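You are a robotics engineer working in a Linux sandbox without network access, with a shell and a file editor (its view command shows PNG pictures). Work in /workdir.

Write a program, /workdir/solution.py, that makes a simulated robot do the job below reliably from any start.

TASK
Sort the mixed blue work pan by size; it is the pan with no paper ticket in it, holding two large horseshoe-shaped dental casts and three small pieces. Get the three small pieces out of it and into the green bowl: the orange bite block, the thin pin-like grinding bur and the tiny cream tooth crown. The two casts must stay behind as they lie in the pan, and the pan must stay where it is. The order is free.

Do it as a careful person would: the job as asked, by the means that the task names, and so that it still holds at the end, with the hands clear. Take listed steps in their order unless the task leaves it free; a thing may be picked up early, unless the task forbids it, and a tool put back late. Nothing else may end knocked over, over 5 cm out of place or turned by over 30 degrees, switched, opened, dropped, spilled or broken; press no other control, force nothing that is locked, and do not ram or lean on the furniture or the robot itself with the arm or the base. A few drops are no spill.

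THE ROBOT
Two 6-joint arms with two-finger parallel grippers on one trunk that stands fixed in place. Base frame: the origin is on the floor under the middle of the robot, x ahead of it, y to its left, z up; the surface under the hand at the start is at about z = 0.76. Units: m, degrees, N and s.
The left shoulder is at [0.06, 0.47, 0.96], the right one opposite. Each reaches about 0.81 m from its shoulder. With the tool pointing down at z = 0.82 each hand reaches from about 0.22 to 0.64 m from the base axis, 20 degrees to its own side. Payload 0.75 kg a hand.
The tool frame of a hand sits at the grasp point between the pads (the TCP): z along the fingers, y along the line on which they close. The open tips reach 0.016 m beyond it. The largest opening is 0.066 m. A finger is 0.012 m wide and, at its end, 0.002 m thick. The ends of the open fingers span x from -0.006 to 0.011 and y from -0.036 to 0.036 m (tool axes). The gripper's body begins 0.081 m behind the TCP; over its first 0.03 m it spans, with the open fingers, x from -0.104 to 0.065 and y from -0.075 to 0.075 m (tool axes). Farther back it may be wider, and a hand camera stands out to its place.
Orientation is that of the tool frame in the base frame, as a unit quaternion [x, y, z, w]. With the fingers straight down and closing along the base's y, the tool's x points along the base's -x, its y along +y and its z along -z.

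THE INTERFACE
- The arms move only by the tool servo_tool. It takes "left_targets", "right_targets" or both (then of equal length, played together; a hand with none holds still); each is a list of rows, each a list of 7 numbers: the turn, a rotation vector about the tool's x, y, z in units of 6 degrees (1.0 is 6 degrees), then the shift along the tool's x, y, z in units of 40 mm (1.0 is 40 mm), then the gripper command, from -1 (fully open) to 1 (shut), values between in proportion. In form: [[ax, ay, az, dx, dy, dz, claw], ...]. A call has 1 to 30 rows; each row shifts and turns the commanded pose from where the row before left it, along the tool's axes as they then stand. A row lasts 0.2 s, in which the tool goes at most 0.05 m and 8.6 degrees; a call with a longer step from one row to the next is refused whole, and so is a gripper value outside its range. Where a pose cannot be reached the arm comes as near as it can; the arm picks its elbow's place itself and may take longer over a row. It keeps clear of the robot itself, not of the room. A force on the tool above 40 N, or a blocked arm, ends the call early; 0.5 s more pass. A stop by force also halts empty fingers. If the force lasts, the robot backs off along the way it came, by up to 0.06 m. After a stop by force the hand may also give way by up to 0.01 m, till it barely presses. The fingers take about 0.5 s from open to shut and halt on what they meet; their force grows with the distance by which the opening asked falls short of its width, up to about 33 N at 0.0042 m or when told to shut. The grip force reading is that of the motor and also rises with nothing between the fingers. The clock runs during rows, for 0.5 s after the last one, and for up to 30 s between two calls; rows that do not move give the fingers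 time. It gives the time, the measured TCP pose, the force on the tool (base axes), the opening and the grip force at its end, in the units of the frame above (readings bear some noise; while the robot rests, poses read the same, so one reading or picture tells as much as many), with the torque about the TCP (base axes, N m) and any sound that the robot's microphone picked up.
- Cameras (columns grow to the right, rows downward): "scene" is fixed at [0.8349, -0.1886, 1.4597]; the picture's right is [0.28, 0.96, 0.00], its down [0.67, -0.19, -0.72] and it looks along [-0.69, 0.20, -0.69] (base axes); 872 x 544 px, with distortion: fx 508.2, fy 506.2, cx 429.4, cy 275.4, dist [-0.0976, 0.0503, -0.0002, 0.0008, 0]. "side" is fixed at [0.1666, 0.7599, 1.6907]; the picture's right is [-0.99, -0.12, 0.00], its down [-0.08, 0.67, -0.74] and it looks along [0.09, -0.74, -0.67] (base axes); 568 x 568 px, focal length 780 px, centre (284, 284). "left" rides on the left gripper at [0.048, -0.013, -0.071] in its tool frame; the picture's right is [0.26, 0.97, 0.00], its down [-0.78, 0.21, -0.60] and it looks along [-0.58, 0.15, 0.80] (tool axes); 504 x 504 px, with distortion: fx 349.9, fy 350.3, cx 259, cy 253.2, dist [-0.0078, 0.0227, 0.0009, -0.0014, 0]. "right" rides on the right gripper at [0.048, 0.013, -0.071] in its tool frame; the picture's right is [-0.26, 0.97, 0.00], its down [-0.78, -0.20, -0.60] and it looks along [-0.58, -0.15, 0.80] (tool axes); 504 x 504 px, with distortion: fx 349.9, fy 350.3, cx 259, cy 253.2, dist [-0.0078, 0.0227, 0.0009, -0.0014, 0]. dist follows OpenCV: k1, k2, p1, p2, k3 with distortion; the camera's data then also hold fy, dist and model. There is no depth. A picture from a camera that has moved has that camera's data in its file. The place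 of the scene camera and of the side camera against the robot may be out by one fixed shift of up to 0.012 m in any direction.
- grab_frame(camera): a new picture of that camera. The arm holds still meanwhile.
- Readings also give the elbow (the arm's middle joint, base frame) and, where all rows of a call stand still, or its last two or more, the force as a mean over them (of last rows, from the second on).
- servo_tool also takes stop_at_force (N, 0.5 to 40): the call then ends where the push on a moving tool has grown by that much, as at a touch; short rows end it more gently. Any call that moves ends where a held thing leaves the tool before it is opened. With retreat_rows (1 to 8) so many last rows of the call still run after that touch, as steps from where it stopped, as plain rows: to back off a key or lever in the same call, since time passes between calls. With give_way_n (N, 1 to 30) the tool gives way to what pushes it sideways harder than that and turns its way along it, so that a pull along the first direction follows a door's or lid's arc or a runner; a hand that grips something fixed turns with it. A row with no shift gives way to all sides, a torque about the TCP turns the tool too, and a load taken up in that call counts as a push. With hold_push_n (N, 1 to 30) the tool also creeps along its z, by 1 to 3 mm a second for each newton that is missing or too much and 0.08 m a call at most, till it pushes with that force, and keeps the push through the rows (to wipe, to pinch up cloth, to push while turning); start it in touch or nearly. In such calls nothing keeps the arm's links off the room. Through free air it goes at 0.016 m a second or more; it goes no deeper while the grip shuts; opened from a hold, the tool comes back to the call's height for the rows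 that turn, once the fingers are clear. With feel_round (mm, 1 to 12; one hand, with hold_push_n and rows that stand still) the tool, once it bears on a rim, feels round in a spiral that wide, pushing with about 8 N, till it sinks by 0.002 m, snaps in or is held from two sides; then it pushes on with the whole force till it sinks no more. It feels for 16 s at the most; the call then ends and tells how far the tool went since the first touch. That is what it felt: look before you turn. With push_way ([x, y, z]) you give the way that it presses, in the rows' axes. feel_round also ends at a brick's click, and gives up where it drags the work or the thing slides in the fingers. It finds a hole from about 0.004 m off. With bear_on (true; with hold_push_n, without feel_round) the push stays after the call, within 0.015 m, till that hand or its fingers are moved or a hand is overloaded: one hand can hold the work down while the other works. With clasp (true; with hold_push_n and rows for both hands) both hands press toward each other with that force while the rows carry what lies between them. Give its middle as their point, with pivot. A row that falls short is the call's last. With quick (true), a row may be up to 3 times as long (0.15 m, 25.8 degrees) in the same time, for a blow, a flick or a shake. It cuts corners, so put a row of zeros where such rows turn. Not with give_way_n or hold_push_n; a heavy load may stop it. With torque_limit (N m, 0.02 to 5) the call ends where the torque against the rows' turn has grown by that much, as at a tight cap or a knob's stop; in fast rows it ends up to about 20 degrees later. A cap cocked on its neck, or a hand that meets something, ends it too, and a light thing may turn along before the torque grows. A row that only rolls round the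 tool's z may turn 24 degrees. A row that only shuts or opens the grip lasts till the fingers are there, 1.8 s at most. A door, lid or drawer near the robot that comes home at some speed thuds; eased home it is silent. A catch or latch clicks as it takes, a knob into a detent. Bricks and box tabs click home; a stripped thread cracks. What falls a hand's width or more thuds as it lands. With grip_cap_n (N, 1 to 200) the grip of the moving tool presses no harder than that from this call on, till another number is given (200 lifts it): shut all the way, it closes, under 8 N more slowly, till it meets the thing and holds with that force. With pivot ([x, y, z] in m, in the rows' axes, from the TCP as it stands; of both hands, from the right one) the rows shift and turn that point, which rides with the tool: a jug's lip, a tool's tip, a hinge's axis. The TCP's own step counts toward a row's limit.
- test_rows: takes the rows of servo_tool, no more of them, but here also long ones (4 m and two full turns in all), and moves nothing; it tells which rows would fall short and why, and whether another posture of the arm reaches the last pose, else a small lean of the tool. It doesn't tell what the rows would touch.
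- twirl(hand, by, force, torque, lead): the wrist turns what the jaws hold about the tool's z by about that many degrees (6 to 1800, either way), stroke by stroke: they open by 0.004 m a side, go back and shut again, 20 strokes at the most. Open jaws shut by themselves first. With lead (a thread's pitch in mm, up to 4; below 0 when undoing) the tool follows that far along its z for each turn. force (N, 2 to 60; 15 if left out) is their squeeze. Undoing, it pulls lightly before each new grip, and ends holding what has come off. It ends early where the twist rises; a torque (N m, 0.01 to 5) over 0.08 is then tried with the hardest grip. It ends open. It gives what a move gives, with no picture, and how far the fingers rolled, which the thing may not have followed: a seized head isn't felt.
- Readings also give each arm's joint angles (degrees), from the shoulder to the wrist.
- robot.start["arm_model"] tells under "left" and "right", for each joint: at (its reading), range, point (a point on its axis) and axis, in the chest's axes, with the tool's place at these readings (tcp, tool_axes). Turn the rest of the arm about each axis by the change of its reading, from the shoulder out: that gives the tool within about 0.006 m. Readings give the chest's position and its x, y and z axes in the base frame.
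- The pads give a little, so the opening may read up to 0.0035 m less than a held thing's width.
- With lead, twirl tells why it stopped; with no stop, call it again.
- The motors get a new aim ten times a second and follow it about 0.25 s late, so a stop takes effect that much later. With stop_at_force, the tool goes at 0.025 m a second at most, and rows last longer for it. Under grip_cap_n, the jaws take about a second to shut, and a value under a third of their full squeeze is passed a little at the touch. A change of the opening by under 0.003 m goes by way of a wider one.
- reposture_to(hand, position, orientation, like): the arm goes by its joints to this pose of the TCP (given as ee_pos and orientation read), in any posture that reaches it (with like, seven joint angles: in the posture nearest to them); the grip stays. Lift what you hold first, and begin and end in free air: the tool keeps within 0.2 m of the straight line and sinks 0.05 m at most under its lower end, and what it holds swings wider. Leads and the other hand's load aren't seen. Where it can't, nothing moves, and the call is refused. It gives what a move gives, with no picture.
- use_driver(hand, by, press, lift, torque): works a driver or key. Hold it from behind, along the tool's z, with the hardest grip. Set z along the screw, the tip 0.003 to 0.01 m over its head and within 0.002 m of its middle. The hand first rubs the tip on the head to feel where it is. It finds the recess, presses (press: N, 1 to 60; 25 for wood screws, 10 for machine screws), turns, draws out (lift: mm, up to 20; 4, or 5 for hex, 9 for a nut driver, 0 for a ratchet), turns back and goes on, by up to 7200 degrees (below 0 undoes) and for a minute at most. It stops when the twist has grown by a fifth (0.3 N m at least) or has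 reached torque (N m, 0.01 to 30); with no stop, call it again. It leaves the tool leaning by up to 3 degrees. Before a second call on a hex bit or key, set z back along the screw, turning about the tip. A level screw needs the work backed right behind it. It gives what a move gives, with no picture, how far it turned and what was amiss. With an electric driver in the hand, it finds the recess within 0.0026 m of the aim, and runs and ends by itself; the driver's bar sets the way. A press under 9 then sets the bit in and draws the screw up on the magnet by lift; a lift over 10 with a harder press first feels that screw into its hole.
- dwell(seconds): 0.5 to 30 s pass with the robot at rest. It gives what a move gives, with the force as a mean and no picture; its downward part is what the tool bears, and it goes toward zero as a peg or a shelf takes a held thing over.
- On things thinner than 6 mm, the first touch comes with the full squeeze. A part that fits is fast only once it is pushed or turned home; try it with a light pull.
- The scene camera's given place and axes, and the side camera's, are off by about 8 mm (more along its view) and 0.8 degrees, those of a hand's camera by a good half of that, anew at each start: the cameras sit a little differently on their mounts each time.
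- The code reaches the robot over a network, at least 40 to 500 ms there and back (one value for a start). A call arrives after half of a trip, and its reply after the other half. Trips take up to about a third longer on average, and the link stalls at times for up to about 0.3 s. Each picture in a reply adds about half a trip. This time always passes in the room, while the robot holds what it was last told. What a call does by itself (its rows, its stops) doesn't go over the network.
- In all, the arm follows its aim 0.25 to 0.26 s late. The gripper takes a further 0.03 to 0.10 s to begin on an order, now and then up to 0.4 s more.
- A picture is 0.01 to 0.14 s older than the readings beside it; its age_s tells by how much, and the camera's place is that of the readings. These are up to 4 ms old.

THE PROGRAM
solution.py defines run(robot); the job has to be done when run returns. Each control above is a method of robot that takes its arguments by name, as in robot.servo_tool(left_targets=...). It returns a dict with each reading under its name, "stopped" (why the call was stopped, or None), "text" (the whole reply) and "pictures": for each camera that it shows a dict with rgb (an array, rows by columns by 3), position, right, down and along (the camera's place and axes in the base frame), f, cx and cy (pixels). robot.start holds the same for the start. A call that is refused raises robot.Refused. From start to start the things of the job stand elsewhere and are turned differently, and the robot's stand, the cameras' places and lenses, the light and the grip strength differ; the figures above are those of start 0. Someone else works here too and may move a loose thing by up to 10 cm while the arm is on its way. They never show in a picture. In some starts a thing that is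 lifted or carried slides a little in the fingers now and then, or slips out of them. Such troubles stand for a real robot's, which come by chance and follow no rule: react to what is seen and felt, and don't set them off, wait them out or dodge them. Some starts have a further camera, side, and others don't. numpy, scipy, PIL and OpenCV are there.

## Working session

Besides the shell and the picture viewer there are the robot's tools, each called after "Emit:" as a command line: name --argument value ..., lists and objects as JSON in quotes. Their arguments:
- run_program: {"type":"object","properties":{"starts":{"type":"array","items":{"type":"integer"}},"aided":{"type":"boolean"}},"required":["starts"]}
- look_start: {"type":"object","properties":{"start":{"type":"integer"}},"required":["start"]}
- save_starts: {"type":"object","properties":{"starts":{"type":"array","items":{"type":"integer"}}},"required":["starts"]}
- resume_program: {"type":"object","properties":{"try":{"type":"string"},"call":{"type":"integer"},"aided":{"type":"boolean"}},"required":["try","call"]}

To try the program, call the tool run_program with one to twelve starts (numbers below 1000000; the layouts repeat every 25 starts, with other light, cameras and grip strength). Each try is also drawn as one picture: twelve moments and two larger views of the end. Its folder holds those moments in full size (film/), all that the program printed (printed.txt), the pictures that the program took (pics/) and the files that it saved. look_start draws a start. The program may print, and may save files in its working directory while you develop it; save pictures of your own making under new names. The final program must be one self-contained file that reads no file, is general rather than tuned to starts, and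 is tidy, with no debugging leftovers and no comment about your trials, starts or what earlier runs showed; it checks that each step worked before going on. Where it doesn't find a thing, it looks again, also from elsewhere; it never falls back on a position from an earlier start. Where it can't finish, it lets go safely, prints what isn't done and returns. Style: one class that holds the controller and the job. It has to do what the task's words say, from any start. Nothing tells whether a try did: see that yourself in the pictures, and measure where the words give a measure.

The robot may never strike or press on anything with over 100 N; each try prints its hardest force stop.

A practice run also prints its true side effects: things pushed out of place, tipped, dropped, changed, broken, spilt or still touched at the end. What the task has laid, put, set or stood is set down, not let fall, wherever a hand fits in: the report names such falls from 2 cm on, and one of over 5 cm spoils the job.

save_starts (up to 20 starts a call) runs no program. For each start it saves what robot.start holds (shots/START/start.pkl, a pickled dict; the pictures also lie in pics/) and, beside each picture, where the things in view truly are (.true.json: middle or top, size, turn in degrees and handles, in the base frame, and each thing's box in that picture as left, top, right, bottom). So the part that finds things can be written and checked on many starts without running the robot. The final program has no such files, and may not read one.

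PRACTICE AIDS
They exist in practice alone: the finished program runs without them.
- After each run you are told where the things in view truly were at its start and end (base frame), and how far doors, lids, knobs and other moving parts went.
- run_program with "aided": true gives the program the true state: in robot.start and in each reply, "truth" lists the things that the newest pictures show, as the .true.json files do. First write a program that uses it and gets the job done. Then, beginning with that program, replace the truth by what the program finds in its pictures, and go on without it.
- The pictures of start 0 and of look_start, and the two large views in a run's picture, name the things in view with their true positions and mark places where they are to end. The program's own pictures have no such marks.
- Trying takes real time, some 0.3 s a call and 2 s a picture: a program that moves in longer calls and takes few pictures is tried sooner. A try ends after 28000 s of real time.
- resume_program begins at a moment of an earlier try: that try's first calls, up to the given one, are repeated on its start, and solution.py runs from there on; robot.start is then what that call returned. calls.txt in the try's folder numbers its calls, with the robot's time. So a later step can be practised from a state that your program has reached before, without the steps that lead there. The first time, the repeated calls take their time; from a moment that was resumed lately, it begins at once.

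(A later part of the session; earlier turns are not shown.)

View /workdir/dev/m1.png

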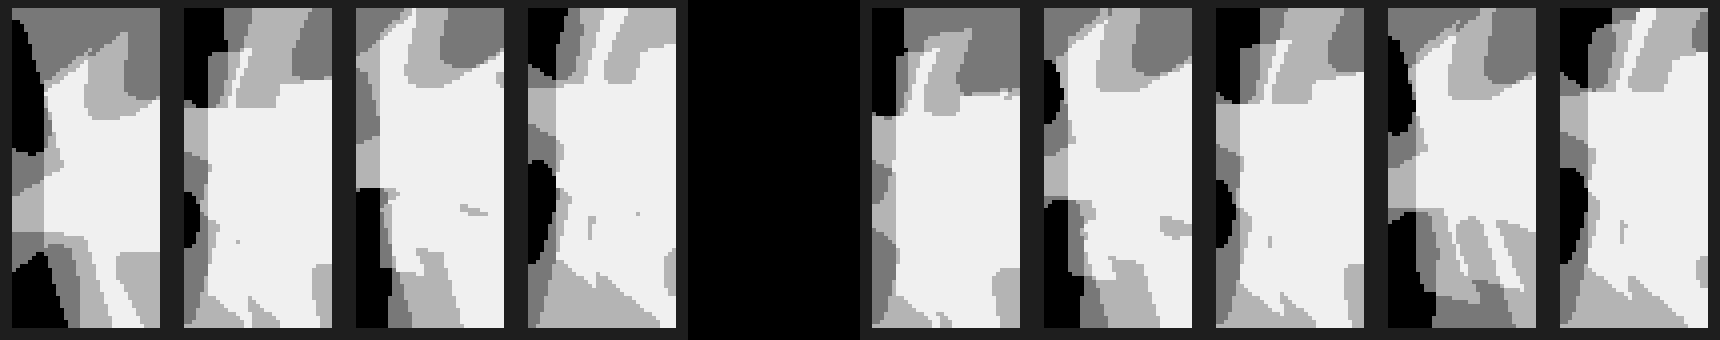

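```bash
cd /workdir; ls; ls src dev; wc -l src/*; cat dev/mk.sh; cat src/p0_head.py
```

```text
dev
pics
runs
shots
solution.py
src
start0
dev:
a1.py
a10.py
a10_lib.py
a11.py
a12.py
a2.py
a3.py
a4.py
a5.py
a6.py
a7.py
a8.py
a9.py
b1.py
base0.py
bowls.py
c1.py
c2.py
c3.py
c4.py
c5.py
casts.png
cfg.py
common.py
core.py
core_old.py
cover.py
d1.py
d2.py
d3.py
d3.sh
ed.py
ev.py
ev2.py
evs.py
f1.py
fl.py
g1.py
geo.py
h2.py
held.py
hist.py
hook.py
hook_move.py
hook_shuffle.py
hook_slip.py
kin.py
lamp.py
lamp2.py
lampchk.py
m1.png
m2.png
m3.png
m_bi.png
m_bu.png
m_cr.png
mk.sh
mkbur.py
mkset.py
mont.py
poses.pkl
rep.py
src_v1
src_v2
src_v3
src_v4
t1.py
t_dbg.py
t_locate.py
t_map.py
t_mc.py
t_mock.py
t_move.py
t_plan.py
t_replay0.py
tab.py
v1.py
viz.py
vl.py

src:
p0_head.py
p1_kin.py
p2_est.py
p3_det.py
p4_move.py
p5_job.py
  258 src/p0_head.py
   76 src/p1_kin.py
  350 src/p2_est.py
  129 src/p3_det.py
  307 src/p4_move.py
  250 src/p5_job.py
 1370 total
#!/bin/bash
# mk.sh [hookfile]: builds dev/core.py (final form) and solution.py (with dev hooks if given)
cd /workdir; cat src/p?_*.py > dev/core.py
if [ -n "$1" ]; then cat dev/core.py "$@" > solution.py; fi
"""Moves the bite block, the bur and the crown out of the blue work pan into the green bowl."""
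from collections import namedtuple
from functools import reduce
from itertools import product
from types import SimpleNamespace

import cv2
import numpy as np
from scipy.spatial.transform import Rotation

HANDS = ("left", "right")
FIXED_CAMERAS = ("scene", "side")
TABLE = 0.76

# The pan in its own frame: origin on the table under its middle, y along it, the low end at -y.
PAN_RIM, PAN_OUT, PAN_IN = 0.0815, 0.0775, 0.0746
PAN_LIP, PAN_SLOPE, PAN_FLOOR_END, PAN_END = -0.1695, -0.0935, 0.160, 0.1645
PAN_FLOOR, PAN_LIP_HEIGHT, PAN_HEIGHT = 0.003, 0.032, 0.075
CAST_HEIGHT = 0.031

# The bowl: its inner radius at some heights over the table, and its rim.
BOWL_HEIGHTS, BOWL_RADII = (0.004, 0.018, 0.045, 0.085), (0.028, 0.039, 0.051, 0.060)
BOWL_FLOOR, BOWL_HEIGHT, BOWL_RIM = 0.004, 0.085, 0.0635

# The gripper in the tool frame: the point between its tips, and the outline of a shut finger.
TIP = np.array([0.004, 0.0, 0.0152])
FINGER = np.array([(0.0188, 0.0238, -0.035), (0.0088, 0.0018, 0.0152), (0.0088, 0.0, 0.0152),
                   (-0.001, 0.0, 0.0152), (-0.0208, 0.0053, -0.04)])
FULL_OPENING = 0.066

# A way to take a piece: the angle of the fingers to its length, by how many degrees they may well be
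# turned and rolled against it and how far shifted along it, the opening, and the cost of this way.
Way = namedtuple("Way", "angle skew roll slide opening cost")

# Each piece: its size as it lies; the heights at which its outline is sought, the probes that pair a
# point on it with points beside it, and the merit of a sure find; the force to hold it with, the
# height of the tips over the floor and the ways to take it.
PIECES = {
    "bur": SimpleNamespace(
        size=(0.027, 0.0024, 0.003), levels=[0.0015], sure=0.65,
        probes=([((x, 0), (x, 0.003), (x, -0.003)) for x in np.linspace(-0.012, 0.012, 13)]
                + [((0.011 * s, 0), (x * s, 0)) for x in (0.016, 0.0175, 0.02) for s in (-1, 1)]),
        force=7.5, tips=0.0, ways=[Way(0, 15, 4, 0.003, 0.014, 0), Way(90, 10, 1.5, 0.001, 0.038, 12)]),
    "crown": SimpleNamespace(
        size=(0.010, 0.010, 0.010), levels=[0.002, 0.008], sure=0.7,
        probes=[np.outer((0.0028, r), (np.cos(a), np.sin(a)))
                for r in (0.008, 0.0115) for a in np.radians(np.arange(0, 360, 22.5))],
        force=12, tips=0.0025, ways=[Way(0, None, 6, 0.001, 0.025, 0), Way(0, None, 6, 0.001, 0.019, 3)]),
    "bite block": SimpleNamespace(
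        size=(0.050, 0.026, 0.012), levels=[0.002, 0.011], sure=0.62,
        probes=([((x, 0.0105 * s), (x, 0.0165 * s)) for x in np.linspace(-0.018, 0.018, 7) for s in (-1, 1)]
                + [((0.019 * s, y), (0.027 * s, y)) for y in np.linspace(-0.009, 0.009, 4) for s in (-1, 1)]),
        force=15, tips=0.003, ways=[Way(0, 6, 4, 0.005, 0.046, 0), Way(0, 5, 4, 0.005, 0.037, 2),
                                    Way(90, 5, 2.5, 0.003, 0.063, 5)]),
}
FAINT = 0.45
RELEASE_GAP = 0.010
LEAST_ROOM = 0.002
ROUNDS = 3

# Heights of the tips over the table. The hands stay low, as a lamp hangs over the bench.
PARK_HEIGHT, ENTRY_HEIGHT, CARRY_HEIGHT = 0.16, 0.14, 0.105
HOVER = 0.04

# From where to look into the pan: the hand's turn, and its place across and along the pan.
VIEWPOINTS = ((0, -0.015, 0.03), (0, -0.05, 0.01), (-1.3, -0.015, 0.02), (1.3, -0.015, 0.01),
              (0, 0.02, -0.03), (0, -0.015, -0.09))

# Near full stretch the joints' friction reads as a large force, so the wrist stays this far in.
EASY_STRETCH, MOST_STRETCH = 0.90, 0.955
MOST_LEAN = np.radians(32)

# Per joint: half of the band within which friction holds it still, and the band's middle.
DEAD_BAND = np.radians([0.17, 1.16, 0.4, 0.1, 0.22, 0.13])
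SAG = np.radians([0.0, -0.77, 0.12, 0.05, -0.2, 0.0])

# The estimated state: pan, bowl, the error of each camera's mount and of each arm's joint readings.
STATE = {"pan": np.arange(0, 3), "bowl": np.arange(3, 5), "scene": np.arange(5, 11),
         "side": np.arange(11, 17), "left": np.arange(17, 23), "right": np.arange(23, 29),
         "left arm": np.arange(29, 35), "right arm": np.arange(35, 41)}
PAN_SPREAD, BOWL_SPREAD = np.array([0.012, 0.012, 0.05]), np.array([0.012, 0.012])
JOINT_SPREAD, TIP_SPREAD, MOUNT_SPREAD = np.radians([2.0, 1.0, 1.5, 4.0, 2.5, 2.0]), 0.008, 0.0004
SPREAD = np.r_[PAN_SPREAD, BOWL_SPREAD, ([0.01] * 3 + [0.01] * 3) * 2,
               ([0.006] * 3 + [MOUNT_SPREAD] * 3) * 2, JOINT_SPREAD, JOINT_SPREAD]

# The shifts of a hand's camera on its mount that are tried against the outline of the fingers.
MOUNT_SHIFTS = 0.0007 * np.array([cell for cell in product(range(-21, 22), repeat=3) if np.dot(cell, cell) < 450])

DOWN = np.diag([-1.0, 1.0, -1.0, 1.0])

# The pictures that are laid flat: the size of a cell, half their extent and the floor's height.
CELL = 0.0005
PLAN_SIZE = {"pan": np.array([0.085, 0.17]), "bowl": np.array([0.05, 0.05])}
FLOOR = {"pan": PAN_FLOOR, "bowl": BOWL_FLOOR}

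inv = np.linalg.inv
norm = np.linalg.norm


def frame(turn=(0, 0, 0), shift=(0, 0, 0)):
    """The 4 x 4 transform with this rotation vector and shift."""
    result = np.eye(4)
    result[:3, :3] = cv2.Rodrigues(np.array(turn, float))[0]
    result[:3, 3] = shift
    return result


def placed(pose, position):
    """The pose with its orientation kept, at another position."""
    result = pose.copy()
    result[:3, 3] = position
    return result


def raised(pose, height):
    return frame(shift=(0, 0, height)) @ pose


def backed(pose, distance):
    """The tool's pose, drawn back along its fingers."""
    return pose @ frame(shift=(0, 0, -distance))


def turn_of(pose):
    return Rotation.from_matrix(pose[:3, :3]).as_rotvec()


def apply(pose, points):
    return np.asarray(points, float) @ pose[:3, :3].T + pose[:3, 3]


def unit(vectors):
    return vectors / (norm(vectors, axis=-1, keepdims=True) + 1e-12)


def wrapped(angle):
    return (angle + np.pi) % (2 * np.pi) - np.pi


def disc(radius):
    return cv2.getStructuringElement(cv2.MORPH_ELLIPSE, (2 * radius + 1,) * 2)


def sample(image, pixels, outside=np.nan):
    """The image at a two-dimensional array of pixel positions."""
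    return cv2.remap(image, pixels.astype(np.float32), None, cv2.INTER_LINEAR,
                     borderMode=cv2.BORDER_CONSTANT, borderValue=(outside,) * 3)


def shifter(maps, margin=64):
    """A function that gives every second cell of these maps, shifted by some cells in x and y."""
    rows, columns = maps[0, ::2, ::2].shape
    padded = np.pad(maps, ((0, 0), (margin, margin), (margin, margin)), constant_values=np.nan)
    quarters = {(x, y): padded[:, y::2, x::2].copy() for x in (0, 1) for y in (0, 1)}

    def shifted(cells):
        x, y = cells + margin
        return quarters[x % 2, y % 2][:, y // 2:y // 2 + rows, x // 2:x // 2 + columns]
    return shifted


def warmth(rgb):
    """How orange these colours are."""
    red, green, blue = np.moveaxis(rgb, -1, 0)
    return (red - blue) / (red + 20) * (red > green)


def filled(colour_map):
    """The regions of a colour map, with their holes filled."""
    mask = (colour_map > 0.35).astype(np.uint8)
    contours = cv2.findContours(mask, cv2.RETR_EXTERNAL, cv2.CHAIN_APPROX_SIMPLE)[0]
    return cv2.drawContours(mask, contours, -1, 1, cv2.FILLED)


def project(picture, camera, points):
    """Pixels of the points, for a camera whose pose is given in the points' frame."""
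    local = (points - camera[:3, 3]) @ camera[:3, :3]
    depth = np.maximum(local[..., 2], 1e-3)
    x, y = local[..., 0] / depth, local[..., 1] / depth
    k1, k2, p1, p2, k3 = picture.get("dist", np.zeros(5))
    r = np.minimum(x * x + y * y, 2.0)
    u = x * k + 2 * p1 * x * y + p2 * (r + 2 * x * x)
    v = y * k + 2 * p2 * x * y + p1 * (r + 2 * y * y)
    return np.stack([picture["f"] * u + picture["cx"],
                     picture.get("fy", picture["f"]) * v + picture["cy"]], -1)


def outward_normals(picture, camera, points, along, outward):
    """The normals, in the picture, of edges that run along and face outward at the points."""
    pixels, ahead, away = (project(picture, camera, points + 1e-3 * step) for step in (0, along, outward))
    normals = unit(ahead - pixels)[:, ::-1] * (-1, 1)
    return normals * np.sign(((away - pixels) * normals).sum(1, keepdims=True))


def step_table(image, pixels, normals, reach, width):
    """How much the image falls along each normal, at every offset from -reach to reach."""
    offsets = np.arange(-reach - width, reach + width + 1)
    profile = sample(image, pixels[:, None] + offsets[None, :, None] * normals[:, None])
    n = 2 * reach + 1
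    table = sum(profile[:, i:i + n] - profile[:, width + 1 + i:width + 1 + i + n]
                for i in range(width)) / width
    return np.nan_to_num(table if table.ndim == 2 else norm(table, axis=2))


def strongest_step(image, pixels, normals, reach, width):
    """Offset and size of the strongest step along each normal, near ones preferred."""
    table = step_table(image, pixels, normals, reach, width)
    best = (table * (1 - 0.3 * np.linspace(-1, 1, 2 * reach + 1) ** 2)).argmax(1)
    best = np.clip(best, 1, 2 * reach - 1)
    before, at, after = (table[np.arange(len(best)), best + i] for i in (-1, 0, 1))
    fraction = 0.5 * (before - after) / np.minimum(before - 2 * at + after, -1e-6)
    return best - reach + np.clip(fraction, -1, 1), at


def line_points(lines, spacing, least=2):
    """Evenly spaced points on the lines, and the direction of the line at each."""
    points, directions = [], []
    for a, b in np.array(lines, float):
        n = max(least, int(norm(b - a) / spacing))
        points.append(a + np.outer((np.arange(n) + 0.5) / n, b - a))
        directions.append(np.tile(unit(b - a), (n, 1)))
    return np.vstack(points), np.vstack(directions)


def pan_wall_height(y):
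    return np.interp(y, [PAN_LIP, PAN_SLOPE], [PAN_LIP_HEIGHT, PAN_HEIGHT])


def pan_hit(origin, rays, half_width):
    """How many of its own lengths each ray goes before it meets the pan, in the pan's frame."""
    nearest = np.full(len(rays), np.inf)
    walls = ((0, half_width), (0, -half_width), (1, PAN_END), (1, PAN_LIP + 0.002), (2, PAN_FLOOR))
    for axis, level in walls:
        length = (level - origin[axis]) / np.where(rays[:, axis] == 0, 1e-9, rays[:, axis])
        x, y, z = (origin + length[:, None] * rays).T
        hit = ((length > 0) & (abs(x) < half_width + 1e-6) & (y > PAN_LIP) & (y < PAN_END + 1e-6)
               & (z > 0) & (z < pan_wall_height(y)))
        nearest = np.where(hit, np.minimum(nearest, length), nearest)
    return nearest


class PanSorter:
    """Finds the pan and the bowl, keeps the arms calibrated on them and moves the pieces."""

    def __init__(self, robot):
        self.robot = robot
        self.reading = robot.start
        self.random = np.random.default_rng(0)
        self.state = np.zeros(len(SPREAD))
        self.covariance = np.diag(SPREAD ** 2)
        self.arms = {hand: self.make_arm(hand) for hand in HANDS}
        self.working_hand = None
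        self.spots = {}
        self.cast_votes = 0
        self.cast_distance = None
        self.delivered = []
```

```bash
cd /workdir; cat src/p5_job.py
```

```text
    # ---- The job ----

    def rise(self, hand):
        """Bring the tips up out of the pan or the bowl, if they are down in one."""
        tips = self.tips(hand)
        depth = TABLE + CARRY_HEIGHT - tips[2, 3]
        if depth < 0.012:
            return True
        x, y, z = apply(inv(self.frame_of("pan", self.state)), tips[:3, 3])
        if abs(x) > PAN_OUT or abs(y) > PAN_END:
            return self.go(hand, raised(tips, depth), step=0.015)
        gate = self.aloft(hand, self.gate(tips[:3, 3]), tips)
        return self.go(hand, backed(tips, max(0, HOVER + 0.01 - z)), gate, step=0.015)

    def park(self, hand, inwards=0.0):
        """Draw the hand back towards the robot, then down and to its own side, turned inwards by this angle."""
        self.rise(hand)
        tips, side = self.tips(hand), self.arms[hand].shoulder[1]
        if hand == self.working_hand:
            back = self.aloft(hand, self.over_bowl(CARRY_HEIGHT + 0.01), self.upright(tips))
            self.working_hand = None
        else:
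            back = frame(shift=(-0.04, 0, 0)) @ tips
        self.go(hand, back, placed(back, (*back[:2, 3], TABLE + PARK_HEIGHT)), step=0.03, within=0.015)
        rest = frame((0, 0, -np.sign(side) * inwards), (0.21, 0.72 * side, TABLE + PARK_HEIGHT)) @ DOWN
        self.go(hand, *self.turning_to(hand, rest), step=0.035, within=0.015)

    def find_bench(self):
        """Park the hands and find the pan and the bowl, if need be with the hands' cameras too."""
        views = []
        for inwards in (0, 0.9, 0.4):
            for hand in HANDS:
                self.park(hand, inwards)
                if inwards:
                    views.append(self.grab(hand))
            if self.survey_bench(["pan", "bowl"], views):
                return True
        return False

    def bring(self, hand):
        """Park the other hand, and bring this one over the bowl, where it finds its bearings."""
        if self.working_hand:
            self.park(self.working_hand)
        arm = self.arms[hand]
        if arm.shut_width is None:
            arm.shut_width = self.grip(hand, 0, PIECES["bur"].force)
        arm.opening = FULL_OPENING
        self.working_hand = hand
        for _ in range(3):
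            entry = self.aloft(hand, self.over_bowl(ENTRY_HEIGHT), self.facing_pan(hand))
            self.go(hand, *self.turning_to(hand, entry), step=0.03, within=0.008)
            self.look(hand)
            if norm(self.over_bowl(ENTRY_HEIGHT) - self.tips(hand)[:3, 3]) < 0.035:
                break

    def fly_to(self, hand, position, like):
        self.rise(hand)
        return self.go(hand, *self.turning_to(hand, self.aloft(hand, position, like)), step=0.025, within=0.006)

    def search_pan(self, hand, name):
        """Look into the pan, from several sides if need be, until the piece is seen."""
        self.rise(hand)
        self.arms[hand].opening = FULL_OPENING
        self.spots.pop(name, None)
        for turn, x, y in VIEWPOINTS:
            pan, facing = self.frame_of("pan", self.state), self.facing_pan(hand)
            position, like = apply(pan, (0, y, CARRY_HEIGHT)) - x * facing[:3, 0], frame((0, 0, turn)) @ facing
            if not self.reaches(hand, position, like):
                continue
            self.fly_to(hand, position, like)
            view = self.look(hand)
            seen = [other for other in PIECES if other not in self.delivered and self.sight(view, other)]
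            self.map_casts(view)
            if name in seen:
                return True
        return False

    def still_holds(self, hand):
        """False if the fingers are meant to hold a piece and do not read as if they did."""
        arm = self.arms[hand]
        if not arm.holds:
            return True
        length, width, _ = PIECES[arm.holds].size
        gap = self.reading[hand + "_grip_width"] - arm.shut_width
        return self.reading[hand + "_grip_force"] > 1.5 and max(0.7 * width - 0.002, 0.00055) < gap < 1.5 * length

    def line_up(self, name, hand, grasp):
        """Bring the open fingers down to just over the piece, by sight; False if it is not there
        or no longer lies so that this grasp will do."""
        self.fly_to(hand, self.gate(grasp.pose[:3, 3]), grasp.pose)
        self.sight(self.look(hand), name)
        if not self.still_suits(name, hand, grasp):
            return False
        low = PIECES[name].size[2] + 0.007
        self.go(hand, backed(self.grasp_pose(name, hand, grasp), HOVER), step=0.015, within=0.005)
        for attempt in range(4):
            if not (self.sight(self.look(hand), name) and self.still_suits(name, hand, grasp)):
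                return False
            target = self.grasp_pose(name, hand, grasp)
            off = norm(target[:2, 3] - self.tips(hand)[:2, 3])
            if attempt and off < 0.005:
                return True
            if off > 0.005:
                self.go(hand, raised(target, low + 0.014), step=0.012)
            if self.lower(hand, raised(target, low)):
                return False
        return False

    def pick(self, name, hand, grasp):
        """Take the piece and lift it off the pan's floor; True if it is in the fingers."""
        piece, arm = PIECES[name], self.arms[hand]
        arm.opening = grasp.opening
        if not self.line_up(name, hand, grasp):
            return False

        target = self.grasp_pose(name, hand, grasp)
        touched = self.lower(hand, target, 0.008 if name == "bur" else 0.0)
        if self.tips(hand)[2, 3] > target[2, 3] + 0.0075 - piece.tips or (name == "bur" and not touched):
            return False
        self.grip(hand, 0, piece.force)
        self.loosen("pan", (0.002, 0.002, 0.01))
        arm.holds, arm.taken_at = name, self.tips(hand)
        if not self.still_holds(hand):
            arm.holds = None
            self.grip(hand, grasp.opening)
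            return False

        spot = self.spots.pop(name)
        box = np.array(list(product((-0.5, 0.5), (-0.5, 0.5), (0, 1)))) * piece.size
        lying = self.frame_of("pan", self.state) @ frame((0, 0, spot.angle), (*spot.place, PAN_FLOOR))
        arm.load = apply(inv(arm.taken_at) @ lying, box)
        self.go(hand, backed(arm.taken_at, HOVER), step=0.012, within=0.008)
        return self.still_holds(hand)

    def set_down(self, hand, target, leeway=np.inf):
        """Lower the held piece to the target and let go of it; False if it slips out before, or
        if it is held up by more than the leeway."""
        arm = self.arms[hand]
        if self.still_holds(hand):
            self.go(hand, raised(target, 0.015), step=0.015, within=0.005)
        if self.still_holds(hand):
            self.lower(hand, target)
        if not self.still_holds(hand) or self.tips(hand)[2, 3] > target[2, 3] + leeway:
            return False
        force, arm.holds = PIECES[arm.holds].force, None
        self.grip(hand, self.reading[hand + "_grip_width"] + RELEASE_GAP, force)
        self.go(hand, raised(target, 0.025), step=0.008, within=0.008)
        return True

    def put(self, name, hand):
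        """Carry the held piece over to the bowl and set it down there; True if it was let go there."""
        like = self.tips(hand)
        way = (self.gate(like[:3, 3]), self.over_bowl(CARRY_HEIGHT))
        self.go(hand, *(self.aloft(hand, position, like) for position in way), within=0.008)
        for _ in range(5):
            if not self.still_holds(hand):
                return False
            view = self.look(hand)
            fitting, expected = view.support["bowl"]
            in_sight = fitting >= max(8, 0.6 * expected)
            if not in_sight:
                self.survey_bench(["bowl"], [view])
            target = self.release_pose(name, hand)
            if target is None:
                return False
            above = raised(target, TABLE + CARRY_HEIGHT - target[2, 3])
            near = in_sight and norm(above[:3, 3] - self.tips(hand)[:3, 3]) < 0.02
            self.go(hand, *self.turning_to(hand, above))
            if near:
                self.loosen("bowl", (0.002, 0.002))
                if self.set_down(hand, target, 0.018):
                    return True
                self.rise(hand)
        return False

    def put_back(self, hand):
        """Empty the hand: whatever it still holds goes back to where it was taken."""
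        arm = self.arms[hand]
        if arm.holds and self.still_holds(hand):
            self.fly_to(hand, self.gate(arm.taken_at[:3, 3]), arm.taken_at)
            self.go(hand, backed(arm.taken_at, HOVER), step=0.015)
            self.set_down(hand, raised(arm.taken_at, 0.002))
        arm.holds = None

    def in_bowl(self, name, hand):
        """Look down into the bowl; True if the piece is seen there."""
        like = self.upright(self.tips(hand))
        if norm(self.tips(hand)[:2, 3] - self.over_bowl(0)[:2]) > 0.025:
            self.rise(hand)
            self.arms[hand].opening = 0.036
            self.fly_to(hand, self.over_bowl(CARRY_HEIGHT), like)
            self.look(hand)
        self.arms[hand].opening = 0.036
        self.go(hand, self.aloft(hand, self.over_bowl(0.075), like), step=0.015, within=0.008)
        found = self.candidates(self.look(hand), name, "bowl")
        return "bite block" not in self.delivered and any(spot.merit > PIECES[name].sure for spot in found)

    def serves(self, hand):
        """True if the hand gets to both the pan and the bowl."""
        bowl = self.over_bowl(CARRY_HEIGHT)
        return all(self.reaches(hand, position, self.facing_pan(hand)) for position in (bowl, self.gate(bowl)))

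    def transfer(self, name):
        """One try at getting the piece from the pan into the bowl; True if it is there. The other
        hand takes over if it is clearly better placed, or if this one does not see the piece."""
        self.survey_bench(["pan"])
        hand, other = sorted(HANDS, key=lambda hand: hand != self.working_hand)
        if not self.search_pan(hand, name) and self.in_bowl(name, hand):
            return True
        grasp = self.plan_grasp(name, hand)
        if self.serves(other) and not (self.serves(hand) and grasp.cost < self.plan_grasp(name, other).cost + 4):
            hand = other
            self.bring(hand)
            self.search_pan(hand, name)
            grasp = self.plan_grasp(name, hand)
        if not np.isfinite(grasp.cost):
            return False
        if self.pick(name, hand, grasp) and self.put(name, hand):
            return self.in_bowl(name, hand) or not self.search_pan(hand, name)
        self.put_back(hand)
        self.arms[hand].missed[name].append(self.yaw_of(grasp.pose))
        return False

    def sort(self):
        if not self.find_bench():
            print("The work pan or the green bowl was not found.")
            return
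        gate = placed(DOWN, self.gate(self.over_bowl(0)))
        self.bring(min(HANDS, key=lambda hand: self.stretch(hand, gate)))
        for _, name, _ in product(range(ROUNDS), PIECES, range(2)):
            if name not in self.delivered and self.transfer(name):
                self.delivered.append(name)

    def clear_away(self):
        if self.working_hand:
            self.put_back(self.working_hand)
            self.park(self.working_hand)

    def run(self):
        for stage in (self.sort, self.clear_away):
            try:
                stage()
            except self.robot.Refused as refusal:
                print("The robot refused a call:", refusal)
        missing = [name for name in PIECES if name not in self.delivered]
        print("Not seen in the bowl: " + ", ".join(missing) if missing else "All three pieces are in the bowl.")


def run(robot):
    PanSorter(robot).run()
```

```bash
cd /workdir; cat src/p1_kin.py src/p2_est.py
```

```text
    # ---- Kinematics ----

    def make_arm(self, hand):
        model = self.robot.start["arm_model"][hand]
        used = [0, 1, 3, 4, 5, 6]
        chest = np.eye(4)
        chest[:3, :3] = np.transpose(self.robot.start["chest axes"])
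        chest[:3, 3] = self.robot.start["chest position"]
        tool = frame(Rotation.from_matrix(np.transpose(model["tool_axes"])).as_rotvec(), model["tcp"])
        points = apply(chest, np.array(model["point"])[used])
        shoulder, elbow, wrist = points[[1, 2, 4]]
        return SimpleNamespace(
            used=used, home=np.radians(model["at"])[used], points=points, tool=chest @ tool,
            axes=unit(np.array(model["axis"])[used] @ chest[:3, :3].T),
            shoulder=shoulder, length=norm(elbow - shoulder) + norm(wrist - elbow),
            wrist=apply(inv(chest @ tool), wrist) - TIP,
            mount=inv(self.read_pose(hand)) @ self.given_pose(self.robot.start["pictures"][hand]),
            mount_votes=-0.15 * (norm(MOUNT_SHIFTS, axis=1) / 0.0035) ** 2, mount_shift=np.zeros(3),
            band=DEAD_BAND.copy(), slack=-SAG, opening=FULL_OPENING, missed={name: [] for name in PIECES},
            shut_width=None, holds=None, load=None, taken_at=None, seen_at=None)

    def read_pose(self, hand):
        turn = Rotation.from_quat(self.reading[hand + "_orientation"]).as_rotvec()
        return frame(turn, self.reading[hand + "_ee_pos"])

    def read_joints(self, hand):
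        return np.radians(self.reading[hand + "_joint angles"])[self.arms[hand].used]

    def forward(self, hand, joints):
        """The tool's pose at these joint angles, and its Jacobian (shift, then turn)."""
        arm = self.arms[hand]
        pose, points, axes = np.eye(4), [], []
        for point, axis, angle in zip(arm.points, arm.axes, joints - arm.home):
            points.append(apply(pose, point))
            axes.append(pose[:3, :3] @ axis)
            turn = frame(axis * angle)
            pose = pose @ placed(turn, point - turn[:3, :3] @ point)
        pose = pose @ arm.tool
        return pose, np.hstack([np.cross(axes, pose[:3, 3] - points), axes]).T

    def inverse(self, hand, target, joints):
        """The joint angles near the given ones that put the tool at the target."""
        for _ in range(30):
            pose, jacobian = self.forward(hand, joints)
            error = np.r_[target[:3, 3] - pose[:3, 3], turn_of(target @ inv(pose))]
            if norm(error) < 1e-6:
                break
            step = np.linalg.solve(jacobian.T @ jacobian + 1e-7 * np.eye(6), jacobian.T @ error)
            joints = joints + step * min(1, 0.3 / abs(step).max())
        return joints

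    def true_pose(self, hand, joints, read_pose, state):
        """Where the tool is, given its readings and the estimated errors of the joints."""
        true = self.forward(hand, joints + state[STATE[hand + " arm"]])[0]
        return true @ inv(self.forward(hand, joints)[0]) @ read_pose

    def tips(self, hand):
        """The pose of the point between the fingertips."""
        tool = self.true_pose(hand, self.read_joints(hand), self.read_pose(hand), self.state)
        return tool @ frame(shift=TIP)

    def stretch(self, hand, tips):
        """How far the arm is stretched at a pose of the tips (or at several); 1 is straight."""
        arm = self.arms[hand]
        wrist = tips[..., :3, :3] @ arm.wrist + tips[..., :3, 3]
        return norm(wrist - arm.shoulder, axis=-1) / arm.length

    def leaned(self, hand, tips, stretch):
        """The pose, leaned towards the shoulder as little as keeps the arm within that stretch."""
        axis = unit(np.cross([0, 0, 1], self.arms[hand].shoulder - tips[:3, 3]))
        for angle in np.radians(np.arange(0, 35, 0.25)):
            pose = placed(frame(axis * angle) @ tips, tips[:3, 3])
            if self.stretch(hand, pose) <= stretch:
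                break
        return pose

    # ---- Where the pan, the bowl, the cameras and the hands truly are ----

    @staticmethod
    def given_pose(picture):
        axes = np.transpose([picture["right"], picture["down"], picture["along"]])
        return frame(Rotation.from_matrix(axes).as_rotvec(), picture["position"])

    @staticmethod
    def frame_of(thing, state):
        place = state[STATE[thing]]
        return frame((0, 0, place[2] if thing == "pan" else 0), (place[0], place[1], TABLE))

    def make_view(self, camera, picture):
        """A picture with its colour maps and, for a hand's camera, the arm's readings."""
        rgb = cv2.GaussianBlur(picture["rgb"].astype(np.float32), (0, 0), 0.7)
        red, green, blue = cv2.split(rgb)
        blueness = np.maximum(0.96 * blue - (red + green) / 2 - 8, 0) * (blue > green)
        greenness = np.maximum(green - np.maximum(red, blue) - 2, 0)
        view = SimpleNamespace(
            camera=camera, picture=picture, rgb=rgb,
            blueness=np.minimum(blueness, 90) if camera in HANDS else blueness, greenness=greenness,
            blue=np.minimum(blueness / (45 + 0.08 * blue), 1),
            green=np.minimum(greenness / (green + 30) / 0.14, 1))
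        if camera in HANDS:
            view.joints, view.tool = self.read_joints(camera), self.read_pose(camera)
            view.opening = self.reading[camera + "_grip_width"]
        return view

    def grab(self, camera):
        return self.make_view(camera, self.robot.grab_frame(camera=camera)["pictures"][camera])

    def camera_pose(self, view, thing=None, state=None):
        """The view's camera in the frame of "pan", "bowl" or "tool", else in the base frame."""
        state = self.state if state is None else state
        error = state[STATE[view.camera]]
        if view.camera in HANDS:
            pose = frame(error[:3], TIP) @ frame(shift=error[3:] - TIP) @ self.arms[view.camera].mount
            if thing != "tool":
                pose = self.true_pose(view.camera, view.joints, view.tool, state) @ pose
        else:
            pose = self.given_pose(view.picture)
            pose = placed(frame(error[:3]) @ pose, pose[:3, 3] + error[3:])
        return inv(self.frame_of(thing, state)) @ pose if thing in STATE else pose

    def unhidden(self, view, margin=4):
        """A map of the picture: 1 where no finger is in the way."""
        mask = np.ones_like(view.blue)
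        if view.camera in HANDS:
            camera = self.camera_pose(view, "tool")
            outline = np.vstack([(0.021, 0.06, -0.036), (0.021, 0.02, -0.036), FINGER[1:],
                                 (-0.03, 0.008, -0.066), (-0.03, 0.06, -0.066), (0.0, 0.07, -0.05)])
            for side in (-1, 1):
                local = apply(inv(camera), (outline + (0, view.opening / 2, 0)) * (1, side, 1))
                pixels = local[:, :2] / np.maximum(local[:, 2:], 0.004) * view.picture["f"]
                pixels += view.picture["cx"], view.picture["cy"]
                cv2.fillPoly(mask, [pixels.round().astype(np.int32)], 0)
        return cv2.erode(mask, disc(margin))

    def edge_set(self, view, thing, state, points, along, outward, free, image, least, fine=None):
        """Those of the edge points that lie in the picture, with their pixels and normals.
        Across such an edge the image has a step of the least size; the fine image places it."""
        camera = self.camera_pose(view, thing, state)
        pixels = project(view.picture, camera, points)
        normals = outward_normals(view.picture, camera, points, along, outward)
        keep = (points - camera[:3, 3]) @ camera[:3, 2] > 0.025
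        if len(points):
            keep &= sample(free, pixels[None], 0)[0] > 0.99
        return SimpleNamespace(thing=thing, points=points[keep], pixels=pixels[keep],
                               normals=normals[keep], image=image, least=least, fine=fine,
                               outline=fine is not None)

    def pan_edges(self, view, state, free):
        """The pan's outline against its surroundings, and the creases round its floor."""
        eye = self.camera_pose(view, "pan", state)[:3, 3]
        free = free * (cv2.dilate(cv2.erode(view.green, disc(2)), disc(7)) < 0.5)
        spacing = 0.006 if view.camera in HANDS else 0.011
        top, low, floor = PAN_HEIGHT, PAN_LIP_HEIGHT, PAN_FLOOR
        outline = [((-PAN_RIM, PAN_END, top), (PAN_RIM, PAN_END, top)),
                   ((-PAN_RIM, PAN_LIP, low), (PAN_RIM, PAN_LIP, low))]
        creases = [((-PAN_IN, PAN_FLOOR_END, floor), (PAN_IN, PAN_FLOOR_END, floor))]
        for s in (-1, 1):
            outline += [((s * PAN_RIM, PAN_SLOPE, top), (s * PAN_RIM, PAN_END, top)),
                        ((s * PAN_OUT, PAN_SLOPE, top), (s * PAN_OUT, -PAN_END, low))]
            creases += [((s * PAN_IN, -PAN_FLOOR_END, floor), (s * PAN_IN, PAN_FLOOR_END, floor))]
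            if view.camera not in HANDS:
                outline += [((s * PAN_OUT, -PAN_END, 0), (s * PAN_OUT, PAN_END, 0)),
                            ((-PAN_OUT, s * PAN_END, 0), (PAN_OUT, s * PAN_END, 0))]

        points, along = line_points(outline, spacing, 24)
        across = unit(np.cross(points - eye, along))
        ahead, behind = (np.isfinite(pan_hit(eye, points - eye + s * 0.005 * across, PAN_OUT + 0.0015))
                         for s in (1, -1))
        seen = ahead != behind
        outward = np.where(ahead[:, None], -across, across)
        edges = [self.edge_set(view, "pan", state, points[seen], along[seen], outward[seen], free,
                               view.blue, 0.3, view.blueness)]
        points, along = line_points(creases, spacing)
        seen = pan_hit(eye, points * (0.95, 0.97, 1) - eye, PAN_RIM - 0.003) > 0.999
        return edges + [self.edge_set(view, "pan", state, points[seen], along[seen],
                                      np.cross(points - eye, along)[seen], free, view.rgb, 10)]

    def bowl_edges(self, view, state, free):
        """The part of the bowl's rim that stands out against its surroundings."""
        eye = self.camera_pose(view, "bowl", state)[:3, 3]
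        angles = np.linspace(0, 2 * np.pi, 60, endpoint=False)
        radial = np.c_[np.cos(angles), np.sin(angles), 0 * angles]
        points = BOWL_RIM * radial + (0, 0, BOWL_HEIGHT)
        seen = ((eye - points) * (radial - (0, 0, 0.15))).sum(1) < 0
        return [self.edge_set(view, "bowl", state, points[seen], np.cross([0, 0, 1], radial[seen]),
                              radial[seen], free, view.green, 0.4, view.greenness)]

    def linearise(self, view, edges, state, index):
        """How far each edge point lies outside its pixel, and how that changes with the state."""
        def offsets(x):
            return np.concatenate([
                ((project(view.picture, self.camera_pose(view, e.thing, x), e.points) - e.pixels)
                 * e.normals).sum(1) for e in edges])

        at = offsets(state)
        jacobian = np.zeros((len(at), len(state)))
        for i in index:
            jacobian[:, i] = (offsets(state + 1e-6 * np.eye(len(state))[i]) - at) / 1e-6
        return at, jacobian

    def rough_fit(self, view, edges, index):
        """The likely state that best lays the outlines on the picture, by a random search."""
        edges = [e for e in edges if e.outline and len(e.points)]
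        state = self.state.copy()
        if not edges:
            return state
        root = np.linalg.cholesky(self.covariance[np.ix_(index, index)])
        effect = self.linearise(view, edges, state, index)[1][:, index] @ root
        spread = np.percentile(norm(effect, axis=1), 80)
        if spread < 2.5:
            return state
        reach = int(min(4 * spread, 90))
        mean, shape = np.zeros(len(index)), np.eye(len(index))
        for share in (0.6, 0.5, 0.4, 0.3, 0.2, 0.15):
            width = int(np.clip(share * spread, 3, 16))
            table = np.vstack([step_table(e.image, e.pixels, e.normals, reach, width)
                               for e in edges]).clip(0, 1)
            tries = self.random.multivariate_normal(mean, shape, 2500)
            columns = np.clip((tries @ effect.T).round().astype(int) + reach, 0, 2 * reach)
            score = table[np.arange(len(table)), columns].sum(1) - 0.5 * (tries ** 2).sum(1)
            best = tries[np.argsort(-score)[:100]]
            mean, shape = best.mean(0), 1.3 * np.cov(best.T)
        state[index] += root @ mean
        return state

    @staticmethod
    def match(edges, reach):
        """Move the edge points' pixels onto the edges in the picture; drop those that find none."""
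        offset, size = strongest_step(edges.image, edges.pixels, edges.normals, reach, 3)
        if edges.outline:
            rough = edges.pixels + offset[:, None] * edges.normals
            offset += strongest_step(edges.fine, rough, edges.normals, 3, 2)[0]
        found = size > edges.least
        edges.pixels = (edges.pixels + offset[:, None] * edges.normals)[found]
        edges.points, edges.normals = edges.points[found], edges.normals[found]

    def fit(self, view, things):
        """A Kalman update on the outlines of these things: state, covariance and, for each thing,
        how many of its outline's points fit and how many were in view."""
        free = self.unhidden(view)
        makers = [{"pan": self.pan_edges, "bowl": self.bowl_edges}[thing] for thing in things]
        index = np.concatenate([STATE[part] for part in (view.camera, view.camera + " arm", *things) if part in STATE])
        state = self.rough_fit(view, [e for make in makers for e in make(view, self.state, free)], index)
        prior = information = inv(self.covariance)
        for reach in (12, 7, 4, 4):
            edges = [e for make in makers for e in make(view, state, free)
                     if len(e.points) and (reach < 7 or e.outline)]
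            expected = [len(e.points) for e in edges]
            support = {thing: (0, 0) for thing in things}
            if not edges:
                return self.state, self.covariance, support
            for e in edges:
                self.match(e, reach)
            offsets, jacobian = self.linearise(view, edges, state, index)
            noise, origin = max(0.8, reach / 4), state
            for _ in range(5):
                left = offsets + jacobian @ (state - origin)
                weighted = jacobian.T / (4 * (noise ** 2 + left ** 2))
                information = prior + weighted @ jacobian
                state = state - np.linalg.solve(information, weighted @ left + prior @ (state - self.state))
        fits = np.split(abs(left) < (4 if view.camera in HANDS else 1.5), np.cumsum([len(e.points) for e in edges]))
        for e, fit, count in zip(edges, fits, expected):
            if e.outline:
                support[e.thing] = (fit.sum(), count)
        return state, inv(information), support

    def fit_mount(self, view):
        """Find how the hand's camera sits, from the outline of the dark fingers in all views so far."""
        arm = self.arms[view.camera]
        a, b, c, d, e = FINGER + (0, view.opening / 2, 0)
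        lines = [(b + 0.04 * (a - b), b + 0.6 * (a - b)), (c + 0.1 * (d - c), c + 0.9 * (d - c)),
                 (d + 0.05 * (e - d), d + 0.55 * (e - d))]
        points, along = line_points(lines, 0.003)
        points, along, outward = (np.vstack([x, x * (1, -1, 1)]) for x in (points, along, points - (a + c + e) / 3))
        normals = outward_normals(view.picture, arm.mount, points, along, outward)[:, None]
        image = 2 * view.rgb.max(2) - view.rgb.min(2)
        steps = []
        for shifts in np.array_split(MOUNT_SHIFTS, 4):
            pixels = project(view.picture, arm.mount, points[:, None] - shifts)
            steps.append(np.nan_to_num(sample(image, pixels + 2 * normals) - sample(image, pixels - 2 * normals)))
        steps = np.hstack(steps)
        arm.mount_votes = votes = arm.mount_votes + (steps / (abs(steps) + 60)).sum(0)

        near = norm(MOUNT_SHIFTS - MOUNT_SHIFTS[votes.argmax()], axis=1) < 0.003
        weights = near * (votes - votes.max() + 0.1 * abs(votes.max())).clip(0) ** 2
        shift = weights @ MOUNT_SHIFTS / weights.sum()
        gain = self.covariance[:, STATE[view.camera][3:]] / MOUNT_SPREAD ** 2
        self.state, arm.mount_shift = self.state + gain @ (shift - arm.mount_shift), shift

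    def loosen(self, part, spread):
        """Allow for a change of this much in a part of the state."""
        self.covariance[STATE[part], STATE[part]] += np.square(spread)

    def reset(self, part, value, spread):
        self.state, self.covariance = self.state.copy(), self.covariance.copy()
        self.state[STATE[part]] = value
        self.covariance[STATE[part]] = self.covariance[:, STATE[part]] = 0
        self.loosen(part, spread)

    def guess(self, thing, views):
        """Where the silhouette of the bowl, or of a blue pan that holds something orange, best
        covers its colour in the views; None if no view shows that colour on the bench."""
        if thing == "bowl":
            corners = [(r * np.cos(a), r * np.sin(a), z) for a in np.radians(np.arange(0, 360, 20))
                       for r, z in ((0.03, 0), (BOWL_RADII[2], BOWL_HEIGHTS[2]), (BOWL_RIM, BOWL_HEIGHT))]
        else:
            corners = [(x, y, z) for x in (-PAN_RIM, PAN_RIM) for y in (PAN_LIP, *np.linspace(PAN_SLOPE, PAN_END, 7))
                       for z in (0, pan_wall_height(y))]
        maps, seeds = [], []
        for view in views:
            camera, picture = self.camera_pose(view), view.picture
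            mask = filled(view.green if thing == "bowl" else view.blue)
            orange = np.clip(4 * warmth(view.rgb) - 0.4, 0, 1)
            worth = mask - 0.4 + 5 * mask * orange * (thing == "pan")
            maps.append((picture, camera, (worth * self.unhidden(view))[::2, ::2].astype(np.float32)))
            _, _, stats, middles = cv2.connectedComponentsWithStats(mask)
            for i in 1 + np.argsort(-stats[1:, cv2.CC_STAT_AREA])[:3]:
                pixel = (middles[i] - (picture["cx"], picture["cy"])) / picture["f"]
                ray = camera[:3, :3] @ np.r_[pixel, 1]
                point = camera[:3, 3] + ray * (TABLE + 0.04 - camera[2, 3]) / min(ray[2], -1e-3)
                if stats[i, cv2.CC_STAT_AREA] > 500 and norm(point[:2]) < 0.75:
                    seeds.append(point[:2])

        def score(place):
            points = apply(frame((0, 0, place[2]), (place[0], place[1], TABLE)), corners)
            total = 0
            for picture, camera, worth in maps:
                ahead = points[(points - camera[:3, 3]) @ camera[:3, 2] > 0.03]
                if len(ahead):
                    hull = cv2.convexHull((project(picture, camera, ahead) / 2).round().astype(np.int32))
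                    inside = cv2.fillConvexPoly(np.zeros_like(worth), hull, 1)
                    scale = norm(points.mean(0) - camera[:3, 3]) / picture["f"]
                    total += np.vdot(inside, worth) * min(scale, 0.0015) ** 2
            return total

        def climb(place):
            best = score(place)
            for size in (8, 4, 2, 1):
                steps = size * np.diag([0.003, 0.003, 0.02])[:len(STATE[thing])]
                for _ in range(6):
                    value, near = max(((score(place + s), place + s) for s in (*steps, *-steps)),
                                      key=lambda pair: pair[0])
                    if value <= best:
                        break
                    best, place = value, near
            return best, place[:len(STATE[thing])]

        yaws = [0] if thing == "bowl" else np.radians(np.arange(0, 360, 20))
        starts = sorted((np.r_[seed, yaw] for seed in seeds for yaw in yaws), key=score)[-8:]
        return max(map(climb, starts), key=lambda pair: pair[0])[1] if starts else None

    def locate(self, thing, views):
        """Search the whole bench for the pan or the bowl; True if its outline fits somewhere.
        What is known of its place is kept, unless the outline fits clearly better elsewhere."""
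        before, known = (self.state, self.covariance), self.state[STATE[thing]]

        def fitted(start):
            self.reset(thing, start, BOWL_SPREAD if thing == "bowl" else PAN_SPREAD)
            total = 0
            for view in views:
                state, covariance, support = self.fit(view, [thing])
                fitting, expected = support[thing]
                if fitting >= max(10, 0.3 * expected):
                    self.state, self.covariance, total = state, covariance, total + fitting
            result = SimpleNamespace(total=total, state=self.state, covariance=self.covariance)
            self.state, self.covariance = before
            return result

        guess = self.guess(thing, views)
        if guess is None:
            return False
        best = max(map(fitted, [guess] if thing == "bowl" else [guess, guess + (0, 0, np.pi)]), key=lambda r: r.total)
        moved = True
        if known.any():
            near = fitted(known)
            best = best if best.total > 1.2 * near.total + 5 else near
            moved = (abs(wrapped(best.state[STATE[thing]] - known)) > PAN_SPREAD[:len(known)]).any()
        found = best.total >= (12 if thing == "bowl" else 35)
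        if found and moved:
            self.state, self.covariance = best.state, best.covariance
        return found

    def survey_bench(self, things, views=()):
        """Find these things afresh with the fixed cameras and the given views."""
        cameras = [c for c in FIXED_CAMERAS if c in self.robot.start["pictures"]]
        views = [self.grab(camera) for camera in cameras] + list(views)
        return all([self.locate(thing, views) for thing in things])

    def look(self, hand):
        """Take a picture with the hand's camera and correct the estimates by it. Whatever a view
        from above the rims does not show where it was is searched for."""
        view, arm = self.grab(hand), self.arms[hand]
        if arm.seen_at is None:
            shift = np.zeros((3, len(self.state)))
            shift[:, STATE[hand + " arm"]] = self.forward(hand, view.joints)[1][:3] / TIP_SPREAD
            self.covariance = inv(inv(self.covariance) + shift.T @ shift)
        else:
            self.loosen(hand + " arm", 0.003 + 0.02 * np.minimum(abs(view.joints - arm.seen_at), 0.3))
        arm.seen_at = view.joints

        if view.opening > 0.013 and not arm.holds:
            self.fit_mount(view)
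        self.follow(view)
        lost = [thing for thing, (fitting, expected) in view.support.items() if fitting < 0.5 * expected - 1.5]
        if lost and self.tips(hand)[2, 3] > TABLE + BOWL_HEIGHT:
            self.survey_bench(lost, [view])
            self.follow(view)
        return view

    def follow(self, view):
        """Correct the estimates by a view, allowing for a nudge if that fits it clearly better,
        unless a thing is plainly not where it was. The view keeps how well each thing fits."""
        before = self.covariance.copy()
        state, covariance, support = self.fit(view, ["pan", "bowl"])
        doubtful = [thing for thing, (fitting, expected) in support.items() if fitting < 0.85 * expected - 2]
        if doubtful:
            for thing in doubtful:
                self.loosen(thing, PAN_SPREAD if thing == "pan" else BOWL_SPREAD)
            nudged = self.fit(view, ["pan", "bowl"])
            self.covariance = before
            if sum(nudged[2][thing][0] - support[thing][0] for thing in support) >= 5:
                state, covariance, support = nudged
        if all(expected < 15 or fitting >= 0.4 * expected for fitting, expected in support.values()):
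            self.state, self.covariance = state, covariance
        view.support = support
```

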